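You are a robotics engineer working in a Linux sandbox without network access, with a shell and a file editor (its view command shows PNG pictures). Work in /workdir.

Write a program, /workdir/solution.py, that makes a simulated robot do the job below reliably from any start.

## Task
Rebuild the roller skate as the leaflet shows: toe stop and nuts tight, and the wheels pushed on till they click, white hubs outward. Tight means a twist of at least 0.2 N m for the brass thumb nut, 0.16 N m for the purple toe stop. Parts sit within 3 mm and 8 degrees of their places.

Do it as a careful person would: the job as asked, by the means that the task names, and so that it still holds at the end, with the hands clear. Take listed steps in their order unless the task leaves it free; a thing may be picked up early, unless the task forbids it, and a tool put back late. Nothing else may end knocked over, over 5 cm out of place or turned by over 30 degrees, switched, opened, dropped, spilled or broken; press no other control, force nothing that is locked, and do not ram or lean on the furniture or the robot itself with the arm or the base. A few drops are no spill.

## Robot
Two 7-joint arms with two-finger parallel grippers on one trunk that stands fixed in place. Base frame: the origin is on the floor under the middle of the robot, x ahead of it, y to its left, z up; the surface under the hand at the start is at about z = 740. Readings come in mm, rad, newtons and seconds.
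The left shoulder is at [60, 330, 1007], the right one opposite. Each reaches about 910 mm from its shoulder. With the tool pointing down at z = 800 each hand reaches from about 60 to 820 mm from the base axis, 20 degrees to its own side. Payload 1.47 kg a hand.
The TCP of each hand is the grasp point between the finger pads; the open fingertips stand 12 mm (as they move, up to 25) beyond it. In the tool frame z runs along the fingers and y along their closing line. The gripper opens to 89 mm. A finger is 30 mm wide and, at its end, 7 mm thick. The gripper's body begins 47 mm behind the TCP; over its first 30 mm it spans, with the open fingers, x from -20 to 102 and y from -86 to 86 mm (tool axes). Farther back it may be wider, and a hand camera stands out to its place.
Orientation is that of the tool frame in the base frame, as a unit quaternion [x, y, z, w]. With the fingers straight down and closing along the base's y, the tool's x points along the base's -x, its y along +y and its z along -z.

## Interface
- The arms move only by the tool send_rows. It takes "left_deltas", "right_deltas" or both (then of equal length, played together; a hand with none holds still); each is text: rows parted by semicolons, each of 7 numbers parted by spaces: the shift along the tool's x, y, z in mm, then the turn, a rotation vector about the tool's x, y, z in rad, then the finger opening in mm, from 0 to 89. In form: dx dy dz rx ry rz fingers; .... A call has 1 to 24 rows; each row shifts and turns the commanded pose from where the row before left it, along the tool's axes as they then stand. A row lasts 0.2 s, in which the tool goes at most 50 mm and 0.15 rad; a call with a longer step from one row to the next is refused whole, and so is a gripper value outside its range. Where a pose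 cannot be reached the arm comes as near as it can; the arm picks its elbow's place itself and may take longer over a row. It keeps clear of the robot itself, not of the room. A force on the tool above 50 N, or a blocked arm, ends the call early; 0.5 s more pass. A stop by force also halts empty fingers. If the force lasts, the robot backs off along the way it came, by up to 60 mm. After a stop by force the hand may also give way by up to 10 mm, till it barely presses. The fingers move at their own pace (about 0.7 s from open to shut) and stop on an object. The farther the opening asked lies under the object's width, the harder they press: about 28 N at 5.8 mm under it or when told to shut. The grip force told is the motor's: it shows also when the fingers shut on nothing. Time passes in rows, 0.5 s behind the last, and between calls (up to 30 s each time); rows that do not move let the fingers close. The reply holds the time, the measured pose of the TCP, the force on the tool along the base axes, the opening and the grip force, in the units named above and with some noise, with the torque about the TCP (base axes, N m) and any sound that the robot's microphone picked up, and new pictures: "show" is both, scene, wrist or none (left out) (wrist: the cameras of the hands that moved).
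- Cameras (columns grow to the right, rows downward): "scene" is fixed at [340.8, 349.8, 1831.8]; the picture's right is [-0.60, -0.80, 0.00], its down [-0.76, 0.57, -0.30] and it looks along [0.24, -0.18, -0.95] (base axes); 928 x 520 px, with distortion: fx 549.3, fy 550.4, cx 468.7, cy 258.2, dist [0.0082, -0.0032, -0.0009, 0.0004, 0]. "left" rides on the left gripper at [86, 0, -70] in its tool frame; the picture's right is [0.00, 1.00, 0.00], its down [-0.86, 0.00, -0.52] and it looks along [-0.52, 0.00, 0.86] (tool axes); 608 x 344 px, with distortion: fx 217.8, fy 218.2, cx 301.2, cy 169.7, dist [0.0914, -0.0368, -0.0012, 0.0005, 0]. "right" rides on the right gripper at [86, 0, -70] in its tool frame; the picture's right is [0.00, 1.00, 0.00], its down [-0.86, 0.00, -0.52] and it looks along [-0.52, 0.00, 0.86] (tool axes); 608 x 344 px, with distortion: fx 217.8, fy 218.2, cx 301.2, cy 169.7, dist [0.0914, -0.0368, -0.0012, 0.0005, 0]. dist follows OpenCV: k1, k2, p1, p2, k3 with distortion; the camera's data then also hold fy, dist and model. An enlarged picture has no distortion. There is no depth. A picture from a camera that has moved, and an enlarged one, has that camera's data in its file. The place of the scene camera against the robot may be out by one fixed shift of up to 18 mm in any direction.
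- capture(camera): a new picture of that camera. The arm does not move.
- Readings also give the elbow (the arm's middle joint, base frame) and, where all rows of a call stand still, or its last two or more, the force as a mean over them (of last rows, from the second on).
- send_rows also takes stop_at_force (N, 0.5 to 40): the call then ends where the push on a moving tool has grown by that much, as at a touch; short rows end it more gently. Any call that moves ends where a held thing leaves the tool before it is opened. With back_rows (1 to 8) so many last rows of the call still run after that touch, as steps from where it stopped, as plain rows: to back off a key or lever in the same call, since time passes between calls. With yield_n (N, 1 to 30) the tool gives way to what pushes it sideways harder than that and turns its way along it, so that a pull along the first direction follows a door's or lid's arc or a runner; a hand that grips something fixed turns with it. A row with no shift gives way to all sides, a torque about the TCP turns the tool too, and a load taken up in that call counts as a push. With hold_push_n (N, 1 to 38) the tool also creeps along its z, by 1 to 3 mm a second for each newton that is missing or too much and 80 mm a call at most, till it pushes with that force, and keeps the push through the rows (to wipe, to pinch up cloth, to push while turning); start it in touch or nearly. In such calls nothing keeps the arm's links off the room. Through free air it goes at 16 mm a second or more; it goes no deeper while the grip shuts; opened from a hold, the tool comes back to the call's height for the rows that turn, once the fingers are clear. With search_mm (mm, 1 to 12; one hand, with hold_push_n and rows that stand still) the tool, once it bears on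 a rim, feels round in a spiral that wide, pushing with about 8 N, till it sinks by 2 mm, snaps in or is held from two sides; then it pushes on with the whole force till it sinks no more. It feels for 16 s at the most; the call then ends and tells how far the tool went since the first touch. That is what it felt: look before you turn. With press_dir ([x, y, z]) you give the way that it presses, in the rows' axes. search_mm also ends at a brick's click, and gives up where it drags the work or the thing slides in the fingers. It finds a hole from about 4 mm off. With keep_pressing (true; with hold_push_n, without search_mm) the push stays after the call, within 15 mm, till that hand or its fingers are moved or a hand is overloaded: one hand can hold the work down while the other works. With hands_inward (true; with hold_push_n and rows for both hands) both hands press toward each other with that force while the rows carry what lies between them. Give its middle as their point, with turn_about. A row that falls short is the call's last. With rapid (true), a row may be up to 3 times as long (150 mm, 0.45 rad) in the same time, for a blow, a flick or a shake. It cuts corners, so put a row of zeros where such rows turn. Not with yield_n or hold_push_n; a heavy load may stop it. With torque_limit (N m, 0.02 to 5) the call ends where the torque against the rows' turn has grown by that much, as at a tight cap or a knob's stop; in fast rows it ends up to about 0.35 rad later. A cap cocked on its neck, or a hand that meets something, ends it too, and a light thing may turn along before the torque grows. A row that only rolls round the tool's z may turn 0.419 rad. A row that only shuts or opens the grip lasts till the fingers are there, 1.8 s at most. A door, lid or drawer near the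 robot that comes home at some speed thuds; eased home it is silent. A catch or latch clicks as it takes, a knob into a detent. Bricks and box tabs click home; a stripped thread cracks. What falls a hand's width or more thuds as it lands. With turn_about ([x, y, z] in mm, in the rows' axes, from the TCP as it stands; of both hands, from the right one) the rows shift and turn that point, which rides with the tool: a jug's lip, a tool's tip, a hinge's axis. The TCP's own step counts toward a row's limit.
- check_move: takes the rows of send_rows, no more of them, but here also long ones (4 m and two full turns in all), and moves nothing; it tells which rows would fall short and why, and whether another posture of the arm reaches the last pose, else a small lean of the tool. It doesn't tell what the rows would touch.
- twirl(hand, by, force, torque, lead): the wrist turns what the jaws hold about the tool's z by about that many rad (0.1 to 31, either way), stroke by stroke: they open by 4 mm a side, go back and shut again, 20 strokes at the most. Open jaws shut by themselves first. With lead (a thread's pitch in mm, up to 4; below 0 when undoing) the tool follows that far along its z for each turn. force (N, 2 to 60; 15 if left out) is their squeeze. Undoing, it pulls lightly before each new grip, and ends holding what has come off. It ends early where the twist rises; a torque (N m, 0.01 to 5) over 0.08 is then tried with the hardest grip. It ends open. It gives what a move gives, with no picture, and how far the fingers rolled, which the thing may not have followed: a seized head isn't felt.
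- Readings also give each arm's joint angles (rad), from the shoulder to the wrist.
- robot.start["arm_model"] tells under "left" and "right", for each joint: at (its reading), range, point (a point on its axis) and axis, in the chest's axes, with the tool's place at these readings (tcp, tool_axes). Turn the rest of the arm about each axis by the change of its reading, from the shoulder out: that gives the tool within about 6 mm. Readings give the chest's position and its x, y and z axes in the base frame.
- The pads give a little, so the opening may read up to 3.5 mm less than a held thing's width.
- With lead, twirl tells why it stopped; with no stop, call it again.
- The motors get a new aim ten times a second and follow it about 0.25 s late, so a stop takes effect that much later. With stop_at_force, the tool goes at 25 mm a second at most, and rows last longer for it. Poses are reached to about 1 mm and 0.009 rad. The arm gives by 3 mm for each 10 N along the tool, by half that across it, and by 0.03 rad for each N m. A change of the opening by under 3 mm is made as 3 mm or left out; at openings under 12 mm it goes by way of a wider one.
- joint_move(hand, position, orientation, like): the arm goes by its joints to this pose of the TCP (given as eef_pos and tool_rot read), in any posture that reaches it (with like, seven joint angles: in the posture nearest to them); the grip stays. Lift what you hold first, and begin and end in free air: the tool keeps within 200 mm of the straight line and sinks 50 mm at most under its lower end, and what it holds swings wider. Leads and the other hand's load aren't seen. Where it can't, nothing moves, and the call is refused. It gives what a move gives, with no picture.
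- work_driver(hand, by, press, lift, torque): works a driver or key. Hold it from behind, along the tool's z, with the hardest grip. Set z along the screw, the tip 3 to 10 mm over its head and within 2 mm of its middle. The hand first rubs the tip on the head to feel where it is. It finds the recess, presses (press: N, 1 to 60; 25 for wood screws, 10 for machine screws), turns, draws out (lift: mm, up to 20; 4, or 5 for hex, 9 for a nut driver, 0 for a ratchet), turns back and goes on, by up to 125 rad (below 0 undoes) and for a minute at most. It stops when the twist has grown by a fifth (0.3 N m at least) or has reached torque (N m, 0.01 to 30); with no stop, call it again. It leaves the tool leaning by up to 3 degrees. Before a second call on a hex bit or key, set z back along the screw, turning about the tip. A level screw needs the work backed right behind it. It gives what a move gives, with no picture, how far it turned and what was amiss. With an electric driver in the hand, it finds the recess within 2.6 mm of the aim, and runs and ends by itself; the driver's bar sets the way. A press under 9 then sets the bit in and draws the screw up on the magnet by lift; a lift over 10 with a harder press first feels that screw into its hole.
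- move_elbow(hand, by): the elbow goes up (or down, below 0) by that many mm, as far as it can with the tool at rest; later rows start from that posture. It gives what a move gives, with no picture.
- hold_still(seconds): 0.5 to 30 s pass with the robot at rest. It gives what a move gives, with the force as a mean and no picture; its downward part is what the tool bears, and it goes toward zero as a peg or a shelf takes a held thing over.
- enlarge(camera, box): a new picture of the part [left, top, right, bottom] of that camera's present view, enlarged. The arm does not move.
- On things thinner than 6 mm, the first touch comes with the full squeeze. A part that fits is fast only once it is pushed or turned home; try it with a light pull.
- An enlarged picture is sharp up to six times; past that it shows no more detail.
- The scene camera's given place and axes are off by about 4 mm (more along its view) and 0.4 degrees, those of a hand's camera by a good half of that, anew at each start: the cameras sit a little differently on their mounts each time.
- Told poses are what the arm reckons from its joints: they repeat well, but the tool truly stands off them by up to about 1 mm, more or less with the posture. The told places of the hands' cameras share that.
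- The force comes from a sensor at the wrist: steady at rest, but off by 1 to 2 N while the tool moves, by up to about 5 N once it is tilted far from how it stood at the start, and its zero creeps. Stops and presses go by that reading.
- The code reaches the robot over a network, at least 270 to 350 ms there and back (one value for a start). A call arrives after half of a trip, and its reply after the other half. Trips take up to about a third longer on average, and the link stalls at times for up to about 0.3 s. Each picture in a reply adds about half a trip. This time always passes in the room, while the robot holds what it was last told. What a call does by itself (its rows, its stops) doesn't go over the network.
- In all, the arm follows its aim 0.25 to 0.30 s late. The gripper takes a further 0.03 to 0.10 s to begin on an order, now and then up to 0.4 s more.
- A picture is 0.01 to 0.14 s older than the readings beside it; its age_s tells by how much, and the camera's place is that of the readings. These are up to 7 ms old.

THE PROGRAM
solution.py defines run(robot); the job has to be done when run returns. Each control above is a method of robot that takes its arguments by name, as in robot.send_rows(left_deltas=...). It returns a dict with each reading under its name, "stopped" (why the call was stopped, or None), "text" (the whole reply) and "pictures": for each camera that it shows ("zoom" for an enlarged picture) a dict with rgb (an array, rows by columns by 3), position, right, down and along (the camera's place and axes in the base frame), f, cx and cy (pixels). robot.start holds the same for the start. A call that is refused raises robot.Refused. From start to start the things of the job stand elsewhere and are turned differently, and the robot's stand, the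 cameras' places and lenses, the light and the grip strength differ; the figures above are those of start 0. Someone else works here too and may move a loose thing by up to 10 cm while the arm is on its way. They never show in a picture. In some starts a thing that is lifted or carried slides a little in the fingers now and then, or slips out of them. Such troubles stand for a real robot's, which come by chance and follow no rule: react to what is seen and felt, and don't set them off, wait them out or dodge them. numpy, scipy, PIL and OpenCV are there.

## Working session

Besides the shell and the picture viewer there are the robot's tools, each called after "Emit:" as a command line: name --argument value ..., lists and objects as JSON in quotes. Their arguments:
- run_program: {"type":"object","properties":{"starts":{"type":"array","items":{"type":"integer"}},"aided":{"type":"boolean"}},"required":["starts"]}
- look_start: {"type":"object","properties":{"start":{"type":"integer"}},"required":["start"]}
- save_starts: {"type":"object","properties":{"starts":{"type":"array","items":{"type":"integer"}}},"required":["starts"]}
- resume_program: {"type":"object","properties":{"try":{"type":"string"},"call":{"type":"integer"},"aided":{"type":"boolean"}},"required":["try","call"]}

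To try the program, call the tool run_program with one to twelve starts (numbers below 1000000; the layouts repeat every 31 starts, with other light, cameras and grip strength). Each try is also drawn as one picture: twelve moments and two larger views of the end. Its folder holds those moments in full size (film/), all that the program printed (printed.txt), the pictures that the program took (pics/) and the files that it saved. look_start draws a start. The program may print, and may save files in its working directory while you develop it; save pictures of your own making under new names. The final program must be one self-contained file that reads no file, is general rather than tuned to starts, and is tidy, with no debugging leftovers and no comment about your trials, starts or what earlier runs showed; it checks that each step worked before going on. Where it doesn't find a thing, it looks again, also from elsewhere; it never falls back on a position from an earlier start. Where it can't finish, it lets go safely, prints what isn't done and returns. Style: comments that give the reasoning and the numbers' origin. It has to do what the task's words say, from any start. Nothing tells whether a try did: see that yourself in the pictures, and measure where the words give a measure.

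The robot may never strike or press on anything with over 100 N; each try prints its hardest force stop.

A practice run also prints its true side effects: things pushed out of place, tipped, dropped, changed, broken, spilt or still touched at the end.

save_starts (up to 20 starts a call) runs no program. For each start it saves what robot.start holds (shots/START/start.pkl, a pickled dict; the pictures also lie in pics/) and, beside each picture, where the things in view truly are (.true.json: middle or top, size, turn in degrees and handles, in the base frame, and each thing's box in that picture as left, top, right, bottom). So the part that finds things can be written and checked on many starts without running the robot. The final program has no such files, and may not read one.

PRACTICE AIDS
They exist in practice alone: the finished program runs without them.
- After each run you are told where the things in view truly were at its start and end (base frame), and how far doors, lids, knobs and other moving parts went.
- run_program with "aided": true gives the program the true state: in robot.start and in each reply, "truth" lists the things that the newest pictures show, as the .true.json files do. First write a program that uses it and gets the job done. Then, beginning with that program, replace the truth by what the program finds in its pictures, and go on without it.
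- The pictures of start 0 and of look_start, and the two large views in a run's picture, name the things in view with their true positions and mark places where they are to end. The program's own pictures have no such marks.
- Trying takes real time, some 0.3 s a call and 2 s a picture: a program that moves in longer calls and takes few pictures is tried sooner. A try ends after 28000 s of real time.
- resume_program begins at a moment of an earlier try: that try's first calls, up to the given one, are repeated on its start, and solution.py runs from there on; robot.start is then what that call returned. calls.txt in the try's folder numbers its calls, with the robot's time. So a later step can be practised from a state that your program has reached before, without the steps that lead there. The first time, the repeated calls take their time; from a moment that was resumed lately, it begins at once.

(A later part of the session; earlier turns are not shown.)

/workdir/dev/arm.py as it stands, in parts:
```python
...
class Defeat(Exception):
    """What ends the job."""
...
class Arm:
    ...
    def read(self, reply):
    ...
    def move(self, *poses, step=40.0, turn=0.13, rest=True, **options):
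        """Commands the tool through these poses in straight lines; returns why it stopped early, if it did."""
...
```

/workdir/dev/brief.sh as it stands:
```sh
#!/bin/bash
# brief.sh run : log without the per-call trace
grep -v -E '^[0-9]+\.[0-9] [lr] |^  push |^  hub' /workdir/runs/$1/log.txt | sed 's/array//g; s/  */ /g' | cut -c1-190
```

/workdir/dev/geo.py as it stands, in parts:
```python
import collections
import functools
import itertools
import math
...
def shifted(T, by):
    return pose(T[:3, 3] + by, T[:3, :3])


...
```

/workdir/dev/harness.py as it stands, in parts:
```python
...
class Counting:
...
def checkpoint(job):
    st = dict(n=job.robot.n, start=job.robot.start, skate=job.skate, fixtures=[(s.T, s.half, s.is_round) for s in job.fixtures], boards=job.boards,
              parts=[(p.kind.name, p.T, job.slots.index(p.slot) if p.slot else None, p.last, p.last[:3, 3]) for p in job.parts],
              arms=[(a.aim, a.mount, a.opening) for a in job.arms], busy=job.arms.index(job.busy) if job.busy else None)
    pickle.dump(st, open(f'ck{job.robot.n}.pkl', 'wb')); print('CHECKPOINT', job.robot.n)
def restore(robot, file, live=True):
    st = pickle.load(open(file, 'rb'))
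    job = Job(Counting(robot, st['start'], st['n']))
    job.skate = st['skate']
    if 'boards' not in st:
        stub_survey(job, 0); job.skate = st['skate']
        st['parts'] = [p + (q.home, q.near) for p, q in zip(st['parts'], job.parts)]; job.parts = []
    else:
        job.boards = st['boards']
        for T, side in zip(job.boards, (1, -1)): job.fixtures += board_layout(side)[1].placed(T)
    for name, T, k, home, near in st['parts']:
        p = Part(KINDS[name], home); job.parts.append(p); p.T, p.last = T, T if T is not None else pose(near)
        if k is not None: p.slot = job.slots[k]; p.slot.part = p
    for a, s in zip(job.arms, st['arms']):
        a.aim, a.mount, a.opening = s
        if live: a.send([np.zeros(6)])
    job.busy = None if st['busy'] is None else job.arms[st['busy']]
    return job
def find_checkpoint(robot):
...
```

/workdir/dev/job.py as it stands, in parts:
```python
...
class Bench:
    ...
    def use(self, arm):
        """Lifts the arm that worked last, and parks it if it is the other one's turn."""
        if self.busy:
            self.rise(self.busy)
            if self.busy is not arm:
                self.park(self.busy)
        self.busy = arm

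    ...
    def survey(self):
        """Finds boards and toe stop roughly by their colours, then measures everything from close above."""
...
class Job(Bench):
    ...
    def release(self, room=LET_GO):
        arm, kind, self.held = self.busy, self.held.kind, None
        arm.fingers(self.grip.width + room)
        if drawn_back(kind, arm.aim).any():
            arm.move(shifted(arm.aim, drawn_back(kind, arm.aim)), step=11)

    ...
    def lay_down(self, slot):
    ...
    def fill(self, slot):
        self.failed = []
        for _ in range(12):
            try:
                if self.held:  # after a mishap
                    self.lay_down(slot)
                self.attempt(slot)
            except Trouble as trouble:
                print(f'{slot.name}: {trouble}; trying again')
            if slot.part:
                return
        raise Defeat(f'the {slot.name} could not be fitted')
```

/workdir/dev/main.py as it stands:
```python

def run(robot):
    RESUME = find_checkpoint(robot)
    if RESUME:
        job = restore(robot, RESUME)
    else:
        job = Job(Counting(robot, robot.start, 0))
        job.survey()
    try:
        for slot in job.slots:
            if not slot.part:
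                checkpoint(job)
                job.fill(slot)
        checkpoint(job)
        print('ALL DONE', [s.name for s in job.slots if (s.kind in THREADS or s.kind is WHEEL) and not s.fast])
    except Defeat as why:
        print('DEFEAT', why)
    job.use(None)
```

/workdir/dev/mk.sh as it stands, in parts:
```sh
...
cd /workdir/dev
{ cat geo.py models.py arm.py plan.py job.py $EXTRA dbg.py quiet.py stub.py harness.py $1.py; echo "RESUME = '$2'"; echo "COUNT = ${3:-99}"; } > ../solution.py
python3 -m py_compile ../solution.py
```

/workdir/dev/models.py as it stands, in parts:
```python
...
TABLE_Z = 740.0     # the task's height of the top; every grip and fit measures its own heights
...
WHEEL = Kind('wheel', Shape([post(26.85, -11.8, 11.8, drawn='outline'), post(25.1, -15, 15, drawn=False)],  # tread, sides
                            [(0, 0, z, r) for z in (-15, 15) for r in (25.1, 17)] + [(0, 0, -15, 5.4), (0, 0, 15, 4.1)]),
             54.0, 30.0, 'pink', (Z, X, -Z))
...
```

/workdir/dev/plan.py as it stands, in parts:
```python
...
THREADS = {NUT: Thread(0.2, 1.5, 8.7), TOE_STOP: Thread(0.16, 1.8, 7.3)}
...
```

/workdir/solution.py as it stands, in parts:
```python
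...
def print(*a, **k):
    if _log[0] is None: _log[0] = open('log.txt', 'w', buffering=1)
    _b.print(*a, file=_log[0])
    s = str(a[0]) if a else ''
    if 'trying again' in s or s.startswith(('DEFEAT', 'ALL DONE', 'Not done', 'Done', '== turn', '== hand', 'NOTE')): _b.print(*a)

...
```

```bash
cd /workdir/runs; grep -H "trying again" 02[2-9]*/printed.txt 03[0-3]*/printed.txt | sed 's/printed.txt//' | cut -c1-170; grep -c . 033_start16/printed.txt
```

```text
022_start1/:front orange cushion: the orange cushion is not where it was; trying again
022_start2/:front truck: the truck slipped out of the fingers; trying again
022_start2/:front truck: the truck does not go onto its pin; trying again
022_start4/:front truck: the truck slipped out of the fingers; trying again
022_start4/:front truck: the truck slipped out of the fingers; trying again
022_start4/:front left wheel: the wheel is not where it was; trying again
024_start2/:front truck: the truck slipped out of the fingers; trying again
025_start5/:front brass thumb nut: the fingers closed to 0.0 mm on the brass thumb nut; trying again
025_start6/:front orange cushion: the orange cushion does not go onto its pin; trying again
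025_start7/:toe stop: the toe stop is not where it was; trying again
025_start8/:lower rear steel washer: the steel washer slipped out of the fingers; trying again
025_start9/:toe stop: the fingers closed to 0.0 mm on the toe stop; trying again
026_start5/:front brass thumb nut: the fingers closed to 0.0 mm on the brass thumb nut; trying again
028_start10/:toe stop: the toe stop slipped out of the fingers; trying again
028_start10/:toe stop: the fingers met something over the toe stop; trying again
028_start10/:toe stop: the fingers met something over the toe stop; trying again
028_start10/:toe stop: the toe stop is not where it was; trying again
028_start10/:toe stop: the toe stop is not where it was; trying again
028_start10/:toe stop: the toe stop is not where it was; trying again
028_start10/:toe stop: the toe stop is not where it was; trying again
028_start10/:toe stop: the toe stop is not where it was; trying again
028_start11/:toe stop: the toe stop slipped out of the fingers; trying again
028_start12/:toe stop: the toe stop slipped out of the fingers; trying again
028_start12/:toe stop: the toe stop slipped out of the fingers; trying again
028_start13/:toe stop: the toe stop slipped out of the fingers; trying again
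028_start13/:toe stop: the toe stop slipped out of the fingers; trying again
029_start12/:toe stop: the fingers closed to 0.0 mm on the toe stop; trying again
029_start13/:toe stop: the toe stop is not where it was; trying again
031_start5/:front brass thumb nut: the fingers closed to 0.0 mm on the brass thumb nut; trying again
032_start11/:rear truck: the truck slipped out of the fingers; trying again
032_start11/:rear truck: the truck slipped out of the fingers; trying again
032_start11/:rear truck: the truck slipped out of the fingers; trying again
032_start11/:rear truck: the fingers closed to 0.0 mm on the truck; trying again
032_start11/:rear truck: the truck is not where it was; trying again
032_start11/:rear truck: the fingers closed to 0.0 mm on the truck; trying again
032_start11/:rear truck: the truck is not where it was; trying again
032_start11/:rear truck: the truck is not where it was; trying again
032_start12/:upper front steel washer: the steel washer slipped out of the fingers; trying again
032_start12/:front brass thumb nut: the brass thumb nut slipped out of the fingers; trying again
032_start13/:rear orange cushion: the orange cushion slipped out of the fingers; trying again
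032_start13/:rear right wheel: the wheel slipped out of the fingers; trying again
032_start13/:rear right wheel: the wheel slipped out of the fingers; trying again
032_start13/:front left wheel: the wheel does not go onto its pin; trying again
032_start13/:front left wheel: the wheel does not go onto its pin; trying again
032_start13/:front left wheel: the wheel is not where it was; trying again
032_start13/:front left wheel: the wheel does not go onto its pin; trying again
032_start13/:front left wheel: the wheel slipped out of the fingers; trying again
032_start14/:rear left wheel: the wheel is not where it was; trying again
033_start16/:lower rear steel washer: the steel washer slipped out of the fingers; trying again
033_start16/:front truck: the truck slipped out of the fingers; trying again
4
```

```bash
cd /workdir/dev; python3 - <<'E'
s=open('job.py').read()
s=s.replace("""            except Trouble as trouble:
                print(f'{slot.name}: {trouble}; trying again')
            if slot.part:
                return
        raise Defeat(f'the {slot.name} could not be fitted')
""","""            except (Trouble, self.robot.Refused) as trouble:
                print(f'{slot.name}: {trouble}; trying again')
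            if slot.part:
                return
        raise Defeat(f'the {slot.name} could not be fitted')

    def leave(self):
        \"\"\"Puts down what is still held and takes the hands clear.\"\"\"
        if self.held:
            with contextlib.suppress(Trouble, Defeat):
                self.lay_down(next(slot for slot in self.slots if not slot.part))
        if self.held:  # as a last resort, straight down till it touches
            self.busy.move(shifted(self.busy.aim, (TABLE_Z - self.busy.aim[2, 3]) * Z), stop_at_force=4)
            self.release()
        self.use(None)

    def undone(self):
        missing = [f'{slot.name} not fitted' for slot in self.slots if not slot.part]
        loose = [slot for slot in self.slots if slot.part and not slot.fast]
        return (missing + [f'{slot.name} not felt to be tight' for slot in loose if slot.kind in THREADS]
                + [f'{slot.name} not heard to click' for slot in loose if slot.kind is WHEEL])
""")
open('job.py','w').write(s)
s=open('geo.py').read()
s=s.replace("import collections\n","import collections\nimport contextlib\n")
open('geo.py','w').write(s)
open('run.py','w').write('''

def run(robot):
    job = Job(robot)
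    try:
        job.survey()
        for slot in job.slots:
            job.fill(slot)
    except (Defeat, robot.Refused) as why:
        print(f'Giving up: {why}.')
    finally:
        job.leave()
    print(f'Not done: {"; ".join(job.undone())}.' if job.undone() else 'Done: the skate is rebuilt.')
''')
open('main.py','w').write('''
def run(robot):
    RESUME = find_checkpoint(robot)
    job = restore(robot, RESUME) if RESUME else Job(Counting(robot, robot.start, 0))
    try:
        if not RESUME:
            job.survey()
        for slot in job.slots:
            if not slot.part:
                checkpoint(job)
                job.fill(slot)
        checkpoint(job)
    except (Defeat, robot.Refused) as why:
        print('DEFEAT', why)
    finally:
        job.leave()
    print(f'Not done: {"; ".join(job.undone())}.' if job.undone() else 'Done: the skate is rebuilt.')
''')
s=open('harness.py').read()
s=s.replace("""              arms=[""","""              fast=[s.fast for s in job.slots], arms=[""")
s=s.replace("""    for a, s in zip(job.arms, st['arms']):""","""    for s, f in zip(job.slots, st.get('fast', [bool(s.part) for s in job.slots])): s.fast = f
    for a, s in zip(job.arms, st['arms']):""",1)
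open('harness.py','w').write(s)
E
cat > final.sh <<'E'
#!/bin/bash
# final.sh [out] : the tidy build
cd /workdir/dev
cat head.py geo.py models.py arm.py plan.py job.py run.py | grep -v '#D$' > ${1:-../solution.py}
python3 -m py_compile ${1:-../solution.py}
E
chmod +x final.sh; touch head.py; ./final.sh /tmp/final.py; wc -l /tmp/final.py; awk 'length>125' /tmp/final.py | wc -l; ./mk.sh main ""; grep -n "fast" harness.py | cut -c1-150
```

```text
1804 /tmp/final.py
6
18:              fast=[s.fast for s in job.slots], arms=[(a.aim, a.mount, a.opening) for a in job.arms], busy=job.arms.index(job.busy) if job.busy els
33:    for s, f in zip(job.slots, st.get('fast', [bool(s.part) for s in job.slots])): s.fast = f
```

Emit:
run_program --starts '[11]'

```text
start 11: the program ran to its end; ended at 1682 s after 819 calls; force stops 0; side effects: none; picture: runs/042_start11/film.png
truly, at the start (base frame, mm): steel washer middle [694.0, 231.0, 760.0], turned -94.0 degrees; orange cushion middle [698.0, 285.0, 756.0], turned -94.0 degrees; blue cushion middle [702.0, 340.0, 755.0], turned -94.0 degrees; steel washer middle [705.0, 395.0, 760.0], turned -94.0 degrees; skate truck middle [603.0, 415.0, 773.0], turned -4.0 degrees; steel washer middle [693.0, -113.0, 760.0], turned -90.0 degrees; orange cushion middle [693.0, -168.0, 756.0], turned -90.0 degrees; blue cushion middle [694.0, -223.0, 755.0], turned -90.0 degrees; steel washer middle [694.0, -278.0, 760.0], turned -90.0 degrees; skate truck middle [590.0, -292.0, 773.0], turned 0.0 degrees; pink wheel middle [589.0, 235.0, 780.0], turned -71.0 degrees; pink wheel middle [594.0, 303.0, 780.0], turned -72.0 degrees; brass thumb nut middle [709.0, 453.0, 755.0], turned -94.0 degrees; pink wheel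 middle [588.0, -111.0, 780.0], turned -112.0 degrees; pink wheel middle [588.0, -179.0, 780.0], turned -112.0 degrees; brass thumb nut middle [694.0, -336.0, 755.0], turned -90.0 degrees
truly, at the end (base frame, mm): steel washer middle [761.0, 110.0, 912.0], turned -58.0 degrees; orange cushion middle [761.0, 110.0, 921.0], turned -58.0 degrees; blue cushion middle [761.0, 110.0, 938.0], turned -36.0 degrees; steel washer middle [760.0, 110.0, 946.0], turned -48.0 degrees; skate truck middle [773.0, 111.0, 926.0], turned 0.0 degrees; steel washer middle [676.0, 110.0, 946.0], turned -42.0 degrees; orange cushion middle [675.0, 110.0, 921.0], turned 2.0 degrees; blue cushion middle [676.0, 110.0, 938.0], turned -29.0 degrees; steel washer middle [675.0, 110.0, 912.0], turned 2.0 degrees; skate truck middle [663.0, 110.0, 926.0], turned -179.0 degrees; pink wheel middle [652.0, 161.0, 942.0], turned -179.0 degrees; pink wheel middle [784.0, 162.0, 942.0], turned 180.0 degrees; brass thumb nut middle [760.0, 110.0, 954.0], turned -68.0 degrees; pink wheel middle [653.0, 58.0, 942.0], turned 1.0 degrees; pink wheel middle [783.0, 59.0, 942.0], turned 0.0 degrees; brass thumb nut middle [676.0, 110.0, 954.0], turned -73.0 degrees
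rear brass thumb nut: the brass thumb nut slipped out of the fingers; trying again
rear brass thumb nut: the fingers closed to 0.0 mm on the brass thumb nut; trying again
front brass thumb nut: the brass thumb nut slipped out of the fingers; trying again
Done: the skate is rebuilt.
```

```bash
cd /workdir/dev; ./brief.sh 042_start11 | sed -n '/== rear brass/,/== rear left wheel/p' | grep -v '^ stroke' | head -120
```

```text
== rear brass thumb nut: left cost 5.69 from [706.36 454.88 756.03] z [ 0.38 -0.52 -0.77] -> [ 0.49 0.41 -0.77] arc 120
 pick brass thumb nut 0.62 (([708.89, 452.62, 756.3 ]), ([ 2.52, -2.26, 0.27]), ([0., 0., 0.]))
rear brass thumb nut: the brass thumb nut slipped out of the fingers; trying again
 wide brass thumb nut [709.38 452.23 755. ] [[705.0, 455.0, 756.0], [814.0, 360.0, 746.0], [593.0, 421.0, 756.0], [802.0, 315.0, 746.0]]
 stray 0.83 [704.26 451.9 758.44] [ 0.01 -0. 1. ]
 two looks 0.58 [704.18 452.49 753.33] [-0. 0. -1.] leaning 0.58 [703.98 452.36 753.37] [-0.04 -0.05 1. ]
 air -2.2
 room -0.5 True
== rear brass thumb nut: left cost 6.38 from [704.2 452.49 755.51] z [ 0.38 -0.32 -0.87] -> [ 0.43 0.25 -0.87] arc 100
 pick brass thumb nut 0.65 (([706.28, 450.81, 753.79]), ([ 2.08, -1.68, -1.72]), ([ 0., -0., -0.]))
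rear brass thumb nut: the fingers closed to 0.0 mm on the brass thumb nut; trying again
 wide brass thumb nut [704.2 452.49 755. ] [[613.0, 430.0, 756.0], [814.0, 360.0, 746.0], [591.0, 419.0, 756.0], [801.0, 315.0, 746.0]]
 stray 0.79 [613.86 428.45 753.31] [-0. 0. 1.]
 two looks 0.49 [614.05 428.56 754.23] [-0. 0. -1.] leaning 0.51 [614.06 428.53 754.26] [0. 0.01 1. ]
 air -1.3
 room -0.5 True
== rear brass thumb nut: left cost 7.72 from [614.34 428.64 755.5 ] z [ 0.6 0.22 -0.77] -> [ 0.49 0.41 -0.77] arc 120
 pick brass thumb nut 0.67 (([617.12, 428.53, 756.37]), ([ 2.78, -0.11, 0.87]), ([ 0., 0., -0.]))
 held 0.64 [ 1.72 -0.39 0.26] [ 0.04 0.08 -0. ] slid 0.69 [ 1.96 -0.4 1.88] [0.52 1.09 0.03]
 host 0.89 [ 0.43 -0.54 1.66] pin 0.86 [ 0.01 -0.01 0. ]
 felt 7.11 [ 1. -0.68 7.11]
 top -0.56
 top 0.19
 top 0.02
 step 1 0.277 [ 1.9 -0.9 -0.1] 26.0
 step 2 0.32 [ 1. -0.3 0.8] 26.0
 step 3 0.327 [ 0. -0.3 0.1] 26.4
 step 4 0.28 [ 2.7 -1. 0.2] 26.4
 step 5 0.215 [1.5 2.3 0.2] 26.7
 step 6 0.275 [ 3.2 0.4 -0.1] 26.7
 step 7 0.144 [3.3 0.8 0. ] 26.7
 step 8 0.203 [3.2 0.3 0.1] 26.7
 tightened 0.327 drift -0.002 8
 seated 0.58 [-1.01 0.16 0.29] [-0.88 0.23 0. ]
CHECKPOINT 453
== front brass thumb nut: right cost 6.63 from [ 693.24 -334.47 756.27] z [ 0.33 -0.55 -0.77] -> [ 0.11 0.63 -0.77] arc 90
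 pick brass thumb nut 0.66 (([ 695.02, -335.05, 757.78]), ([ 1.78, -0.58, 1.52]), ([-0., 0., 0.]))
front brass thumb nut: the brass thumb nut slipped out of the fingers; trying again
 wide brass thumb nut [ 694.17 -334.49 755. ] [[684.0, -333.0, 756.0], [694.0, -266.0, 756.0], [583.0, -286.0, 756.0], [695.0, -503.0, 746.0]]
 stray 0.78 [ 682.67 -336.15 759.51] [-0.06 0.02 1. ]
 two looks 0.66 [ 682.64 -336.02 754.98] [-0. 0. -1.] leaning 0.66 [ 682.5 -335.99 754.65] [-0.05 -0. 1. ]
 air -0.5
 room -0.8 True
== front brass thumb nut: right cost 8.39 from [ 682.65 -336.02 755.51] z [ 0.32 0.38 -0.87] -> [ 0.17 0.47 -0.87] arc 70
 pick brass thumb nut 0.73 (([ 682.95, -337.12, 754.05]), ([ 0.3 , -1.1 , -1.47]), ([-0., 0., 0.]))
 held 0.53 [ 0.07 0.06 -0.03] [-0.05 0.03 -0. ] slid 0.62 [-0.82 0.08 -2.72] [-0.14 1.85 -0.01]
 host 0.84 [1.24 0.65 0.62] pin 0.72 [0. 0.07 0. ]
 felt 8.79 [ 0.55 -0.95 8.79]
 top -0.0
 top 0.08
 top -0.36
 top -0.06
 top 0.48
 step 1 0.064 [ 0.3 1. -0.1] 26.7
 step 2 0.142 [ 0.6 -0.7 0.2] 26.7
 step 3 0.166 [1.2 0.1 0.2] 26.7
 step 4 0.152 [ 1.4 -0.3 -0.2] 26.7
 step 5 0.17 [ 0.7 -0.6 -0.3] 26.7
 step 6 0.116 [2.9 1.5 0. ] 26.7
 step 7 0.035 [ 1.9 0.1 -0.1] 26.7
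 step 8 -0.009 [ 1. 2.6 -0.3] 26.4
 tightened 0.174 drift -0.005 8
 step 1 0.118 [0.7 0.3 2.4] 26.7
 step 2 0.091 [-1.8 -1.4 1. ] 26.7
 step 3 0.19 [ 2. 0.1 -0.1] 26.7
 step 4 0.13 [ 1.5 -0.5 -0.2] 26.7
 step 5 0.025 [2.6 0.4 0. ] 26.4
 step 6 0.059 [2.2 0.6 0.4] 26.4
 step 7 0.063 [ 1.3 -0.5 0.1] 26.0
 step 8 0.207 [-0.1 0.1 0.3] 25.7
 tightened 0.185 drift 0.022 8
 step 1 0.083 [2.5 0.2 0.1] 26.4
 step 2 0.072 [2.6 0.3 0.2] 26.4
 step 3 0.081 [ 1.2 -0.2 0.2] 26.0
 step 4 0.16 [1.7 0. 0.1] 25.7
 step 5 0.223 [2.6 3.3 0. ] 25.7
 step 6 0.331 [-0.4 1.8 0.6] 26.0
 step 7 0.347 [2.8 5.1 0. ] 26.4
 tightened 0.341 drift 0.007 7
 seated 0.57 [-0.11 0.17 1.37] [-1.63 -0.75 -0. ]
CHECKPOINT 721
== rear left wheel: left cost 3.56 from [590.9 304.36 780.53] z [ 0.15 -0.24 -0.96] -> [ 0.49 -0.23 -0.84] arc 0
```

View /workdir/runs/042_start11/film.png

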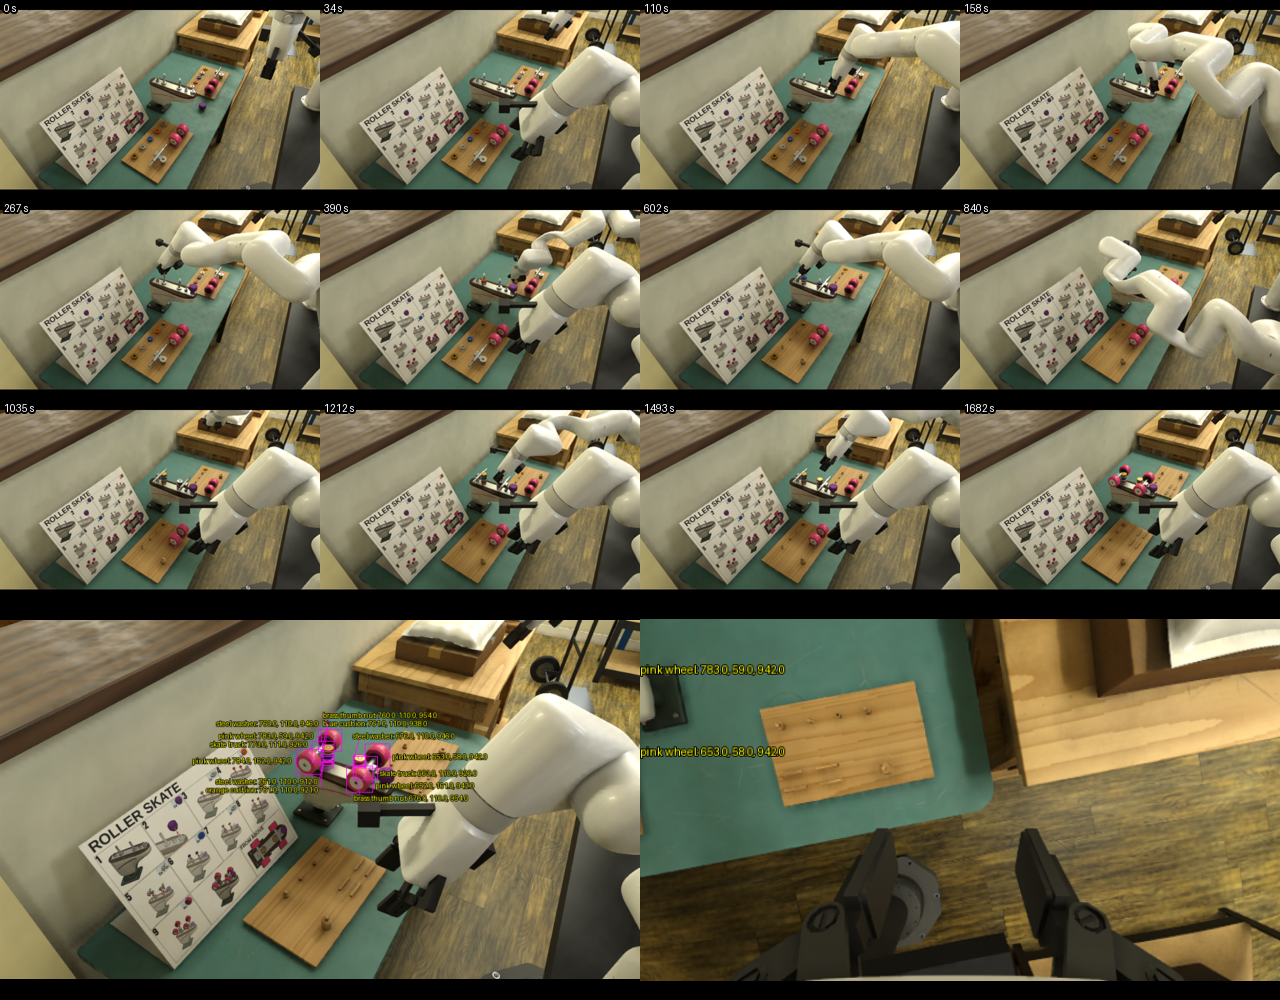

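```bash
cd /workdir/runs; ls -l --time-style=full-iso 042_start11 | awk '{print $7,$9}' | sort | sed -n '2p;3p;$p'; ls -l --time-style=full-iso 033_start16 | awk '{print $7,$9}' | sort | sed -n '2p;3p;$p'; ls -l --time-style=full-iso 042_start11/ck*  | awk '{print $7,$9}' | sort; uptime
```

```text
00:00:00.000000000 calls.txt
00:00:00.000000000 film.png
02:19:09.990043087 film
00:00:00.000000000 calls.txt
00:00:00.000000000 film.png
20:42:50.237305534 film
01:38:30.099595607 042_start11/ck26.pkl
01:42:30.872778876 042_start11/ck106.pkl
01:43:18.374582305 042_start11/ck123.pkl
01:44:08.352978156 042_start11/ck140.pkl
01:45:33.786175974 042_start11/ck156.pkl
01:46:26.226259058 042_start11/ck173.pkl
01:47:13.713013168 042_start11/ck191.pkl
01:48:07.520352060 042_start11/ck211.pkl
01:49:18.067301716 042_start11/ck229.pkl
01:50:20.920576769 042_start11/ck246.pkl
01:51:57.793171615 042_start11/ck263.pkl
01:52:53.949985484 042_start11/ck280.pkl
02:01:12.685023451 042_start11/ck453.pkl
02:12:32.228560247 042_start11/ck721.pkl
02:13:58.842031715 042_start11/ck746.pkl
02:15:50.328086009 042_start11/ck770.pkl
02:17:09.491079641 042_start11/ck794.pkl
02:18:23.002041370 042_start11/ck817.pkl
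 02:19:42 up 15:37,  0 users,  load average: 0.00, 0.02, 0.00
```

```bash
cd /workdir/dev; awk 'length>120 {print FILENAME": "FNR": "length": "$0}' /tmp/final.py | cut -c1-200; python3 -m pyflakes /tmp/final.py 2>&1 | head; python3 --version; ./brief.sh 032_start13 | sed -n '/== rear right wheel/,$p' | head -120
```

```text
/tmp/final.py: 441: 121:         return [self.lying(up, at, yaw) for up in self.ups for yaw in (yaws if self is TRUCK or abs(up[2]) < 1 else [0])]
/tmp/final.py: 457: 125:                    post(flat, -end, end, drawn=False, bore=bore)], [(0, 0, z, r) for z in (-end, end) for r in (bore, flat)])
/tmp/final.py: 470: 122: WHEEL = Kind('wheel', Shape([post(26.85, -11.8, 11.8, drawn='outline'), post(25.1, -15, 15, drawn=False)],  # tread, sides
/tmp/final.py: 471: 121:                             [(0, 0, z, r) for z in (-15, 15) for r in (25.1, 17)] + [(0, 0, -15, 5.4), (0, 0, 15, 4.1)]),
/tmp/final.py: 480: 123:                              box((28, 41), (-11.2, 11.2), (-2, 14)), box((12, 30), (-8, 8), (-3, 3), False),  # block, link
/tmp/final.py: 580: 122:             score = sum(weight * has_colour(colours_at(view, origin + (points * (1, side, 1)) @ turns.transpose(0, 2, 1)),
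/tmp/final.py: 604: 123:     strange = np.float32(np.clip(unlike / 12 - 0.5, 0, 1) * has_colour(view.rgb, kind.colour))  # steel differs by 12 to 30
/tmp/final.py: 791: 122:         starts = [search(shape, shifted(self.T, depth * along), view, 7, across=along)[0][1] for depth in range(-6, 7, 3)]
/tmp/final.py: 838: 121:     return [pinch(((tilt - 55) / 40) ** 2, tilted(0, -rad(tilt)), WHEEL.width, past=18) for tilt in (45, 55, 65, 77, 90)]
/tmp/final.py: 872: 128: ODD_GRIPS[TRUCK] = axle_grips((0, 15), ROLLS, 8, 52.5, 7.6)  # on the bare axle; on it or the tube as they lie flat; on the ring
/tmp/final.py: 928: 121:         self.pin = Shape([post(radius, end - 11, end - 1.3), post(flat, end - 2, end, drawn=False)], [(0, 0, end, flat)])
/tmp/final.py: 997: 121:                     room = min(room, ((self.solids[k].distance(points[near] + shift) - radii[near]) / needs[near]).min())
/tmp/final.py: 1020: 126:             best, hand, costs = (np.inf, 0), hand_points(grip.width + 6, grip.width + spread), costs + 0.3 * end_costs + extra
/tmp/final.py: 1189: 121:         points = [np.r_[apply(self.skate, (x, y, 0))[:2], level] for x in (-170, 20, 210) for y in range(-640, 641, 183)]
/tmp/final.py: 1236: 122:         """A second look from 150 mm aside gives a part's height, and tells whether it is level like one of the `lies`."""
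/tmp/final.py: 1244: 124:             return abs(way @ T[:3, 2]) + 0.5 * way @ inward - 4 * hidden + min(np.linalg.norm(other.eye - view.eye) / 50, 3)
/tmp/final.py: 1309: 125:         return [(cost, turns[k], 0.0) for cost, k in planner.best(kind, [seat @ turn for turn in turns], grips, LET_GO, way)]
/tmp/final.py: 1322: 123:         costs[:, 0] -= [1e4 * (part.T[2, 3] > TABLE_Z + 100) for part in parts]  # one that lies on the skate is in the way
/tmp/final.py: 1332: 121:         rests = [(cost + awkwardness(up) + drop / 3 + 2 * (np.linalg.norm(spot - slot.fitter.chain.shoulder) / 550) ** 4,
/tmp/final.py: 1349: 132:         grips = [(grip.cost + 3 * (1 + facing) + by_giver.crowding(grip.T, limbs, hand, np.outer((0, -30, -70, -130), along)), grip)
/tmp/final.py: 1425: 124:         load = np.r_[apply(inverse(self.grip.T), self.held.kind.skin), skin(finger_solids(self.grip.width) + HAND_BODY, 30)]
/tmp/final.py: 1507: 127:             plans = sorted((Plan(cost, arm, grip, T, None, 0.0) for grip, (cost, T) in zip(grips, self.picks(arm, part, grips))
/tmp/final.py: 1516: 127:                     options.append((plan.cost + cost + more - 4, plan, (grip, meeting), Plan(more, other, grip, None, *place)))
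/tmp/final.py: 1604: 126:             if slot.kind not in THREADS and short <= enough or slot.kind in (WASHER, ORANGE, BLUE) and short < slot.entry - 6:
python3.13: No module named pyflakes
Python 3.13.15
== rear right wheel: right cost 4.12 from [643.97 -18.31 780.8 ] z [ 0.12 0.43 -0.89] -> [ 0.78 0.41 -0.46] arc 0
 pick wheel 0.55 (([643.77, -18.38, 779.76]), ([-0.2 , -0.07, -1.03]), ([0. , 0. , 0.08]))
rear right wheel: the wheel slipped out of the fingers; trying again
 wide wheel [642.7 -20.9 755. ] [[646.0, -9.0, 765.0], [644.0, -53.0, 765.0], [613.0, -29.0, 765.0], [676.0, -33.0, 765.0]]
 stray 0.88 [642.29 -30.03 776.37] [ 0.01 0. -1. ]
 two looks 0.56 [641.97 -30.38 771.6 ] [-0. 0. -1.] air 6.6 leaning 0.57 [641.99 -30.12 771.34] [ 0. -0.02 -1. ]
== rear right wheel: right cost 3.78 from [649.95 -86.05 780.8 ] z [ 0.15 0.24 -0.96] -> [ 0.62 0.22 -0.75] arc 0
 pick wheel 0.54 (([649.74, -85.79, 780.31]), ([-0.21, 0.26, -0.48]), ([0. , 0. , 0.12]))
rear right wheel: the wheel slipped out of the fingers; trying again
 wide wheel [651. -84.6 755. ] [[639.0, -122.0, 765.0], [658.0, -157.0, 765.0], [619.0, -156.0, 765.0]]
 stray 0.77 [ 641.26 -139.75 770.47] [-0. 0. -1.]
 two looks 0.52 [ 641.02 -141.05 765.03] [ 0. 0. -1.] air -0.1 leaning 0.54 [ 641.02 -141.14 765.07] [-0.01 0.03 -1. ]
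== rear right wheel: left cost 4.06 from [591.16 270.01 780.73] z [ 0.17 -0.01 -0.98] -> [ 0.64 -0.01 -0.77] arc 0
 pick wheel 0.57 (([591.13, 267.53, 781.16]), ([-0.03, -2.48, 0.43]), ([-0. , 0. , 0.06]))
 held 0.64 [-0.19 -0.13 -0.16] [0.01 0.02 0. ] slid 0.7 [-1.06 -0.14 0.73] [-0.02 -0.5 0. ]
 host 0.62 [ 0.47 1.15 -1.76] pin 0.31 [-0.13 -0.01 0.21]
 pressed 0.56 [0.63 0.2 0.56]
 seated 0.6 [ 0.12 -0.3 -0.85] [ 0.45 -1.09 0. ]
CHECKPOINT 655
== front right wheel: left cost 5.65 from [641.97 -30.38 771.6 ] z [ 0.75 0.43 -0.5 ] -> [ 0.28 -0.5 -0.82] arc 0
 pick wheel 0.7 (([642.68, -29.55, 774.13]), ([0.71, 0.82, 2.53]), ([ 0., -0., 0.]))
 held 0.65 [ 0.87 -0.45 0.42] [-0.01 -0.02 0. ] slid 0.69 [ 1.02 -0.45 -0.71] [-0.03 0.07 -0. ]
 host 0.58 [-0.92 -0.62 -1.45] pin 0.26 [-0.21 0.01 -0.26]
 pressed -1.26 [ 1.63 -0.47 -0.72]
 seated 0.71 [ 1.44 0.26 -3.78] [0.02 0.54 0. ]
CHECKPOINT 686
== turn over wheel: right cost 12.08 w 54.0 z [ 0. -0. -1.] hand
 pick wheel 0.68 (([ 640.54, -140.28, 766.13]), ([-0.48, 0.76, 1.02]), ([-0., -0., 0.]))
 held 0.69 [-0.57 -0.03 0.26] [0. 0.3 0. ] slid 0.69 [-0.54 -0.03 0.26] [0. 0.45 0. ]
 handed 54.0 [-3.6 3.1 2.6] [-1. 0.2 -0.5] [-0.59 0.69 -0.25]
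 lay down left 3.92 [519.33 110.54 756.86] [0. 0. 1.]
 wide wheel [519.33 110.54 755. ] [[518.0, 131.0, 755.0], [540.0, 100.0, 755.0], [502.0, 95.0, 755.0]]
 stray 0.78 [521. 109.53 763.43] [-0.02 0.01 1. ]
 two looks 0.47 [520.63 110.41 755.49] [-0. -0. 1.] air 0.4 leaning 0.51 [520.48 109.26 755.61] [-0.12 -0. 0.99]
 stray 0.77 [520.72 109.96 763.54] [-0. -0.01 1. ]
 two looks 0.45 [520.22 110.55 756.24] [-0. -0. 1.] air 1.1 leaning 0.51 [521.43 109.73 756.43] [-0.13 0.01 0.99]
== front left wheel: left cost 5.57 from [521.43 109.73 756.43] z [ 0.71 -0.16 -0.68] -> [ 0.3 -0.77 -0.57] arc 0
 pick wheel 0.56 (([522.17, 110.26, 759.18]), ([0.74, 0.53, 2.75]), ([0., 0., 0.]))
 held 0.44 [-0.15 0.01 0.01] [ 0.07 -0.13 -0. ] slid 0.55 [-1.2 0.56 1.14] [ 3.21 3.31 -0.19]
 host 0.0 [0. 0. 0.] pin 0.0 [0. 0. 0.]
 pressed 31.09 [ 1.25 1. 31.09]
 felt 5.61 [1.77 1.26 5.53]
 held 0.5 [-0.64 0.05 -0.21] [ 0.08 -0.01 -0. ] slid 0.52 [0.19 0.18 0.31] [ 0.71 -4. 0.27]
 host 0.0 [0. 0. 0.] pin 0.0 [0. 0. 0.]
 pressed 30.82 [ 0.23 0.66 30.82]
 felt 5.7 [0.64 1.65 5.61]
 held 0.52 [0.08 0.03 0.04] [ 0.09 -0.01 -0. ] slid 0.54 [0.87 0.13 0.54] [ 0.61 -3.84 0.26]
 host 0.0 [0. 0. 0.] pin 0.0 [0. 0. 0.]
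 pressed 30.91 [ 0.61 0.52 30.91]
 felt 5.69 [0.77 1.77 5.69]
front left wheel: the wheel does not go onto its pin; trying again
 lay down left 4.54 [519.33 110.54 756.86] [0. 0. 1.]
 wide wheel [519.33 110.54 755. ] [[513.0, 129.0, 755.0], [540.0, 101.0, 755.0], [503.0, 91.0, 755.0]]
 stray 0.77 [520.19 108.23 763.67] [-0.02 0.01 1. ]
 two looks 0.48 [519.41 108.68 756.74] [-0. -0. 1.] air 1.6 leaning 0.52 [520.67 107.89 756.91] [-0.13 0. 0.99]
 stray 0.77 [520.28 108.39 763.6 ] [-0. -0.01 1. ]
 two looks 0.45 [519.85 108.8 756.08] [ 0. -0. 1.] air 1.0 leaning 0.5 [520.87 107.96 756.27] [-0.12 -0. 0.99]
 stray 0.77 [519.88 108.09 764.16] [-0.03 -0.01 1. ]
 two looks 0.45 [519.59 108.71 756.29] [-0. -0. 1.] air 1.2 leaning 0.51 [520.71 107.83 756.55] [-0.13 0. 0.99]
== front left wheel: left cost 5.54 from [520.71 107.83 756.55] z [ 0.73 -0.42 -0.54] -> [ 0.36 -0.65 -0.67] arc 0
 pick wheel 0.64 (([520.94, 108.24, 759.94]), ([0.23, 0.41, 3.4 ]), ([0., 0., 0.]))
 held 0.47 [-0.94 0.02 0.16] [-0.01 -0.04 -0. ] slid 0.56 [-2.38 0.21 1.37] [ 0.76 6.9 -0.12]
 host 0.0 [0. 0. 0.] pin 0.0 [0. 0. 0.]
 pressed 31.78 [ 1.15 -0.68 31.78]
 felt 19.68 [ 3.81 1.78 19.61]
 held 0.5 [-0.06 -0.06 0.27] [-0.03 0.01 -0. ] slid 0.56 [-1.32 0.51 1.18] [ 2.28 6.37 -0.34]
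 host 0.0 [0. 0. 0.] pin 0.0 [0. 0. 0.]
 pressed 31.96 [ 0.35 -0.12 31.96]
 felt 19.04 [ 3.21 2.17 18.94]
 held 0.53 [-0.19 -0. 0.2 ] [-0.02 -0.01 -0. ] slid 0.58 [-1.78 0.05 1.27] [0.01 7.34 0.01]
 host 0.0 [0. 0. 0.] pin 0.0 [0. 0. 0.]
 pressed 31.72 [ 0.49 -0.35 31.72]
 felt 15.5 [ 2.68 2.59 15.02]
front left wheel: the wheel does not go onto its pin; trying again
 lay down left 4.06 [519.33 110.54 756.86] [0. 0. 1.]
 wide wheel [519.33 110.54 755. ] [[534.0, 93.0, 755.0], [520.0, 131.0, 755.0], [496.0, 100.0, 755.0]]
 stray 0.78 [519.71 108.92 763.47] [-0.02 -0. 1. ]
 two looks 0.46 [519.03 109.69 756.06] [-0. -0. 1.] air 1.0 leaning 0.51 [518.94 108.58 755.93] [-0.12 0. 0.99]
== front left wheel: left cost 5.82 from [518.94 108.58 755.93] z [ 0.36 0.41 -0.84] -> [ 0.3 -0.77 -0.57] arc 0
 pick wheel 0.3 (([517.09, 106.76, 757.02]), ([-1.85, -1.82, 1.09]), ([ 0., -0., 0.]))
front left wheel: the wheel is not where it was; trying again
 wide wheel [518.94 108.58 755. ] [[514.0, 131.0, 755.0], [537.0, 96.0, 755.0], [498.0, 95.0, 755.0]]
 stray 0.77 [519.93 109.24 763.43] [-0.02 0. 1. ]
 two looks 0.46 [519.38 109.86 756.12] [-0. -0. 1.] air 1.1 leaning 0.5 [520.35 108.95 756.42] [-0.12 0.01 0.99]
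 stray 0.77 [519.06 109.31 763.89] [-0.02 -0.01 1. ]
 two looks 0.48 [518.79 109.68 757.01] [-0. -0. 1.] air 1.9 leaning 0.52 [519.89 109.03 757.27] [-0.11 -0. 0.99]
 stray 0.77 [519.9 109.16 763.52] [-0.02 0. 1. ]
 two looks 0.47 [519.08 109.76 756.53] [-0. -0. 1.] air 1.4 leaning 0.51 [520.27 108.88 756.74] [-0.12 -0.05 0.99]
 wide wheel [548.86 19.33 755. ] [[525.0, 90.0, 755.0], [534.0, 129.0, 755.0], [496.0, 117.0, 755.0]]
 stray 0.6 [520.25 106.88 765.05] [-0.01 0.02 1. ]
 two looks 0.39 [519.35 108.65 755.91] [-0. -0. 1.] air 0.8 leaning 0.47 [518.97 109.27 756.56] [-0.09 -0.01 1. ]
 stray 0.59 [520.56 107.07 764.22] [-0.02 0. 1. ]
 two looks 0.36 [519.68 109.02 755.49] [ 0. -0. 1.] air 0.4 leaning 0.45 [519.23 109.31 755.47] [-0.09 0.01 1. ]
 stray 0.58 [520.64 107.25 763.85] [-0.02 0. 1. ]
 two looks 0.36 [520.04 109.28 754.85] [ 0. -0. 1.] air -0.2 leaning 0.45 [520.01 109.12 755.41] [0.08 0.03 1. ]
 wide wheel [549.59 202.33 755. ] [[522.0, 129.0, 755.0], [497.0, 98.0, 755.0], [540.0, 95.0, 755.0]]
 stray 0.66 [519.99 112.02 764.7 ] [-0.01 -0.03 1. ]
 two looks 0.44 [519.06 110.36 756.63] [ 0. -0. 1.] air 1.5 leaning 0.5 [518.89 109.78 756.4 ] [-0.09 -0.01 1. ]
== front left wheel: left cost 5.62 from [518.89 109.78 756.4 ] z [ 0.77 -0.27 -0.58] -> [ 0.28 -0.5 -0.82] arc 0
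 pick wheel 0.44 (([519.45, 109.69, 755.83]), ([ 0.56, -0.09, -0.57]), ([0., 0., 0.]))
 held 0.44 [-0.91 -0.52 -0.38] [-0.02 -0.05 -0. ] slid 0.63 [-0.9 -0.37 0.73] [ 0.38 -5.81 -0.02]
 host 0.36 [-0.46 0.41 -0.46] pin 0.2 [-0.22 0. 0.31]
 pressed 29.78 [ 0.11 0.49 29.69]
 felt 4.42 [0.41 1.33 4.42]
 held 0.63 [-0.01 0.01 0.02] [-0.01 0. -0. ] slid 0.63 [-0.25 -0.04 0.21] [-0.28 1.02 0.03]
 host 0.45 [-0.55 -0.37 -0.82] pin 0.34 [ 0.14 -0. 0.04]
 pressed 30.25 [-0.11 0.81 27.73]
 felt 4.88 [0.17 1.92 5. ]
 held 0.63 [-0.01 -0. 0.04] [-0.01 -0.01 -0. ] slid 0.64 [-0.35 -0.07 0.35] [-0.37 1.36 0.04]
 host 0.31 [-0.87 -0.03 0.35] pin 0.19 [-0.27 0.01 -0.43]
 pressed 31.94 [-1.12 -0.15 31.94]
 felt 4.32 [0.93 1.16 4.32]
front left wheel: the wheel does not go onto its pin; trying again
 lay down left 5.37 [519.33 110.54 762.67] [-0.26 0. 0.97]
 wide wheel [519.33 110.54 755. ] [[516.0, 128.0, 755.0], [540.0, 96.0, 755.0], [501.0, 92.0, 755.0]]
 stray 0.77 [520.67 106.82 763.81] [-0. -0.01 1. ]
 two looks 0.46 [520.12 107.32 756.32] [-0. -0. 1.] air 1.2 leaning 0.51 [520.12 106.24 756.05] [-0.12 -0. 0.99]
== front left wheel: left cost 6.00 from [520.12 106.24 756.05] z [ 0.27 0.29 -0.92] -> [ 0.22 -0.87 -0.44] arc 0
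 pick wheel 0.6 (([520.29, 107.71, 758.61]), ([0.16, 1.47, 2.56]), ([ 0., -0., -0.]))
front left wheel: the wheel slipped out of the fingers; trying again
```

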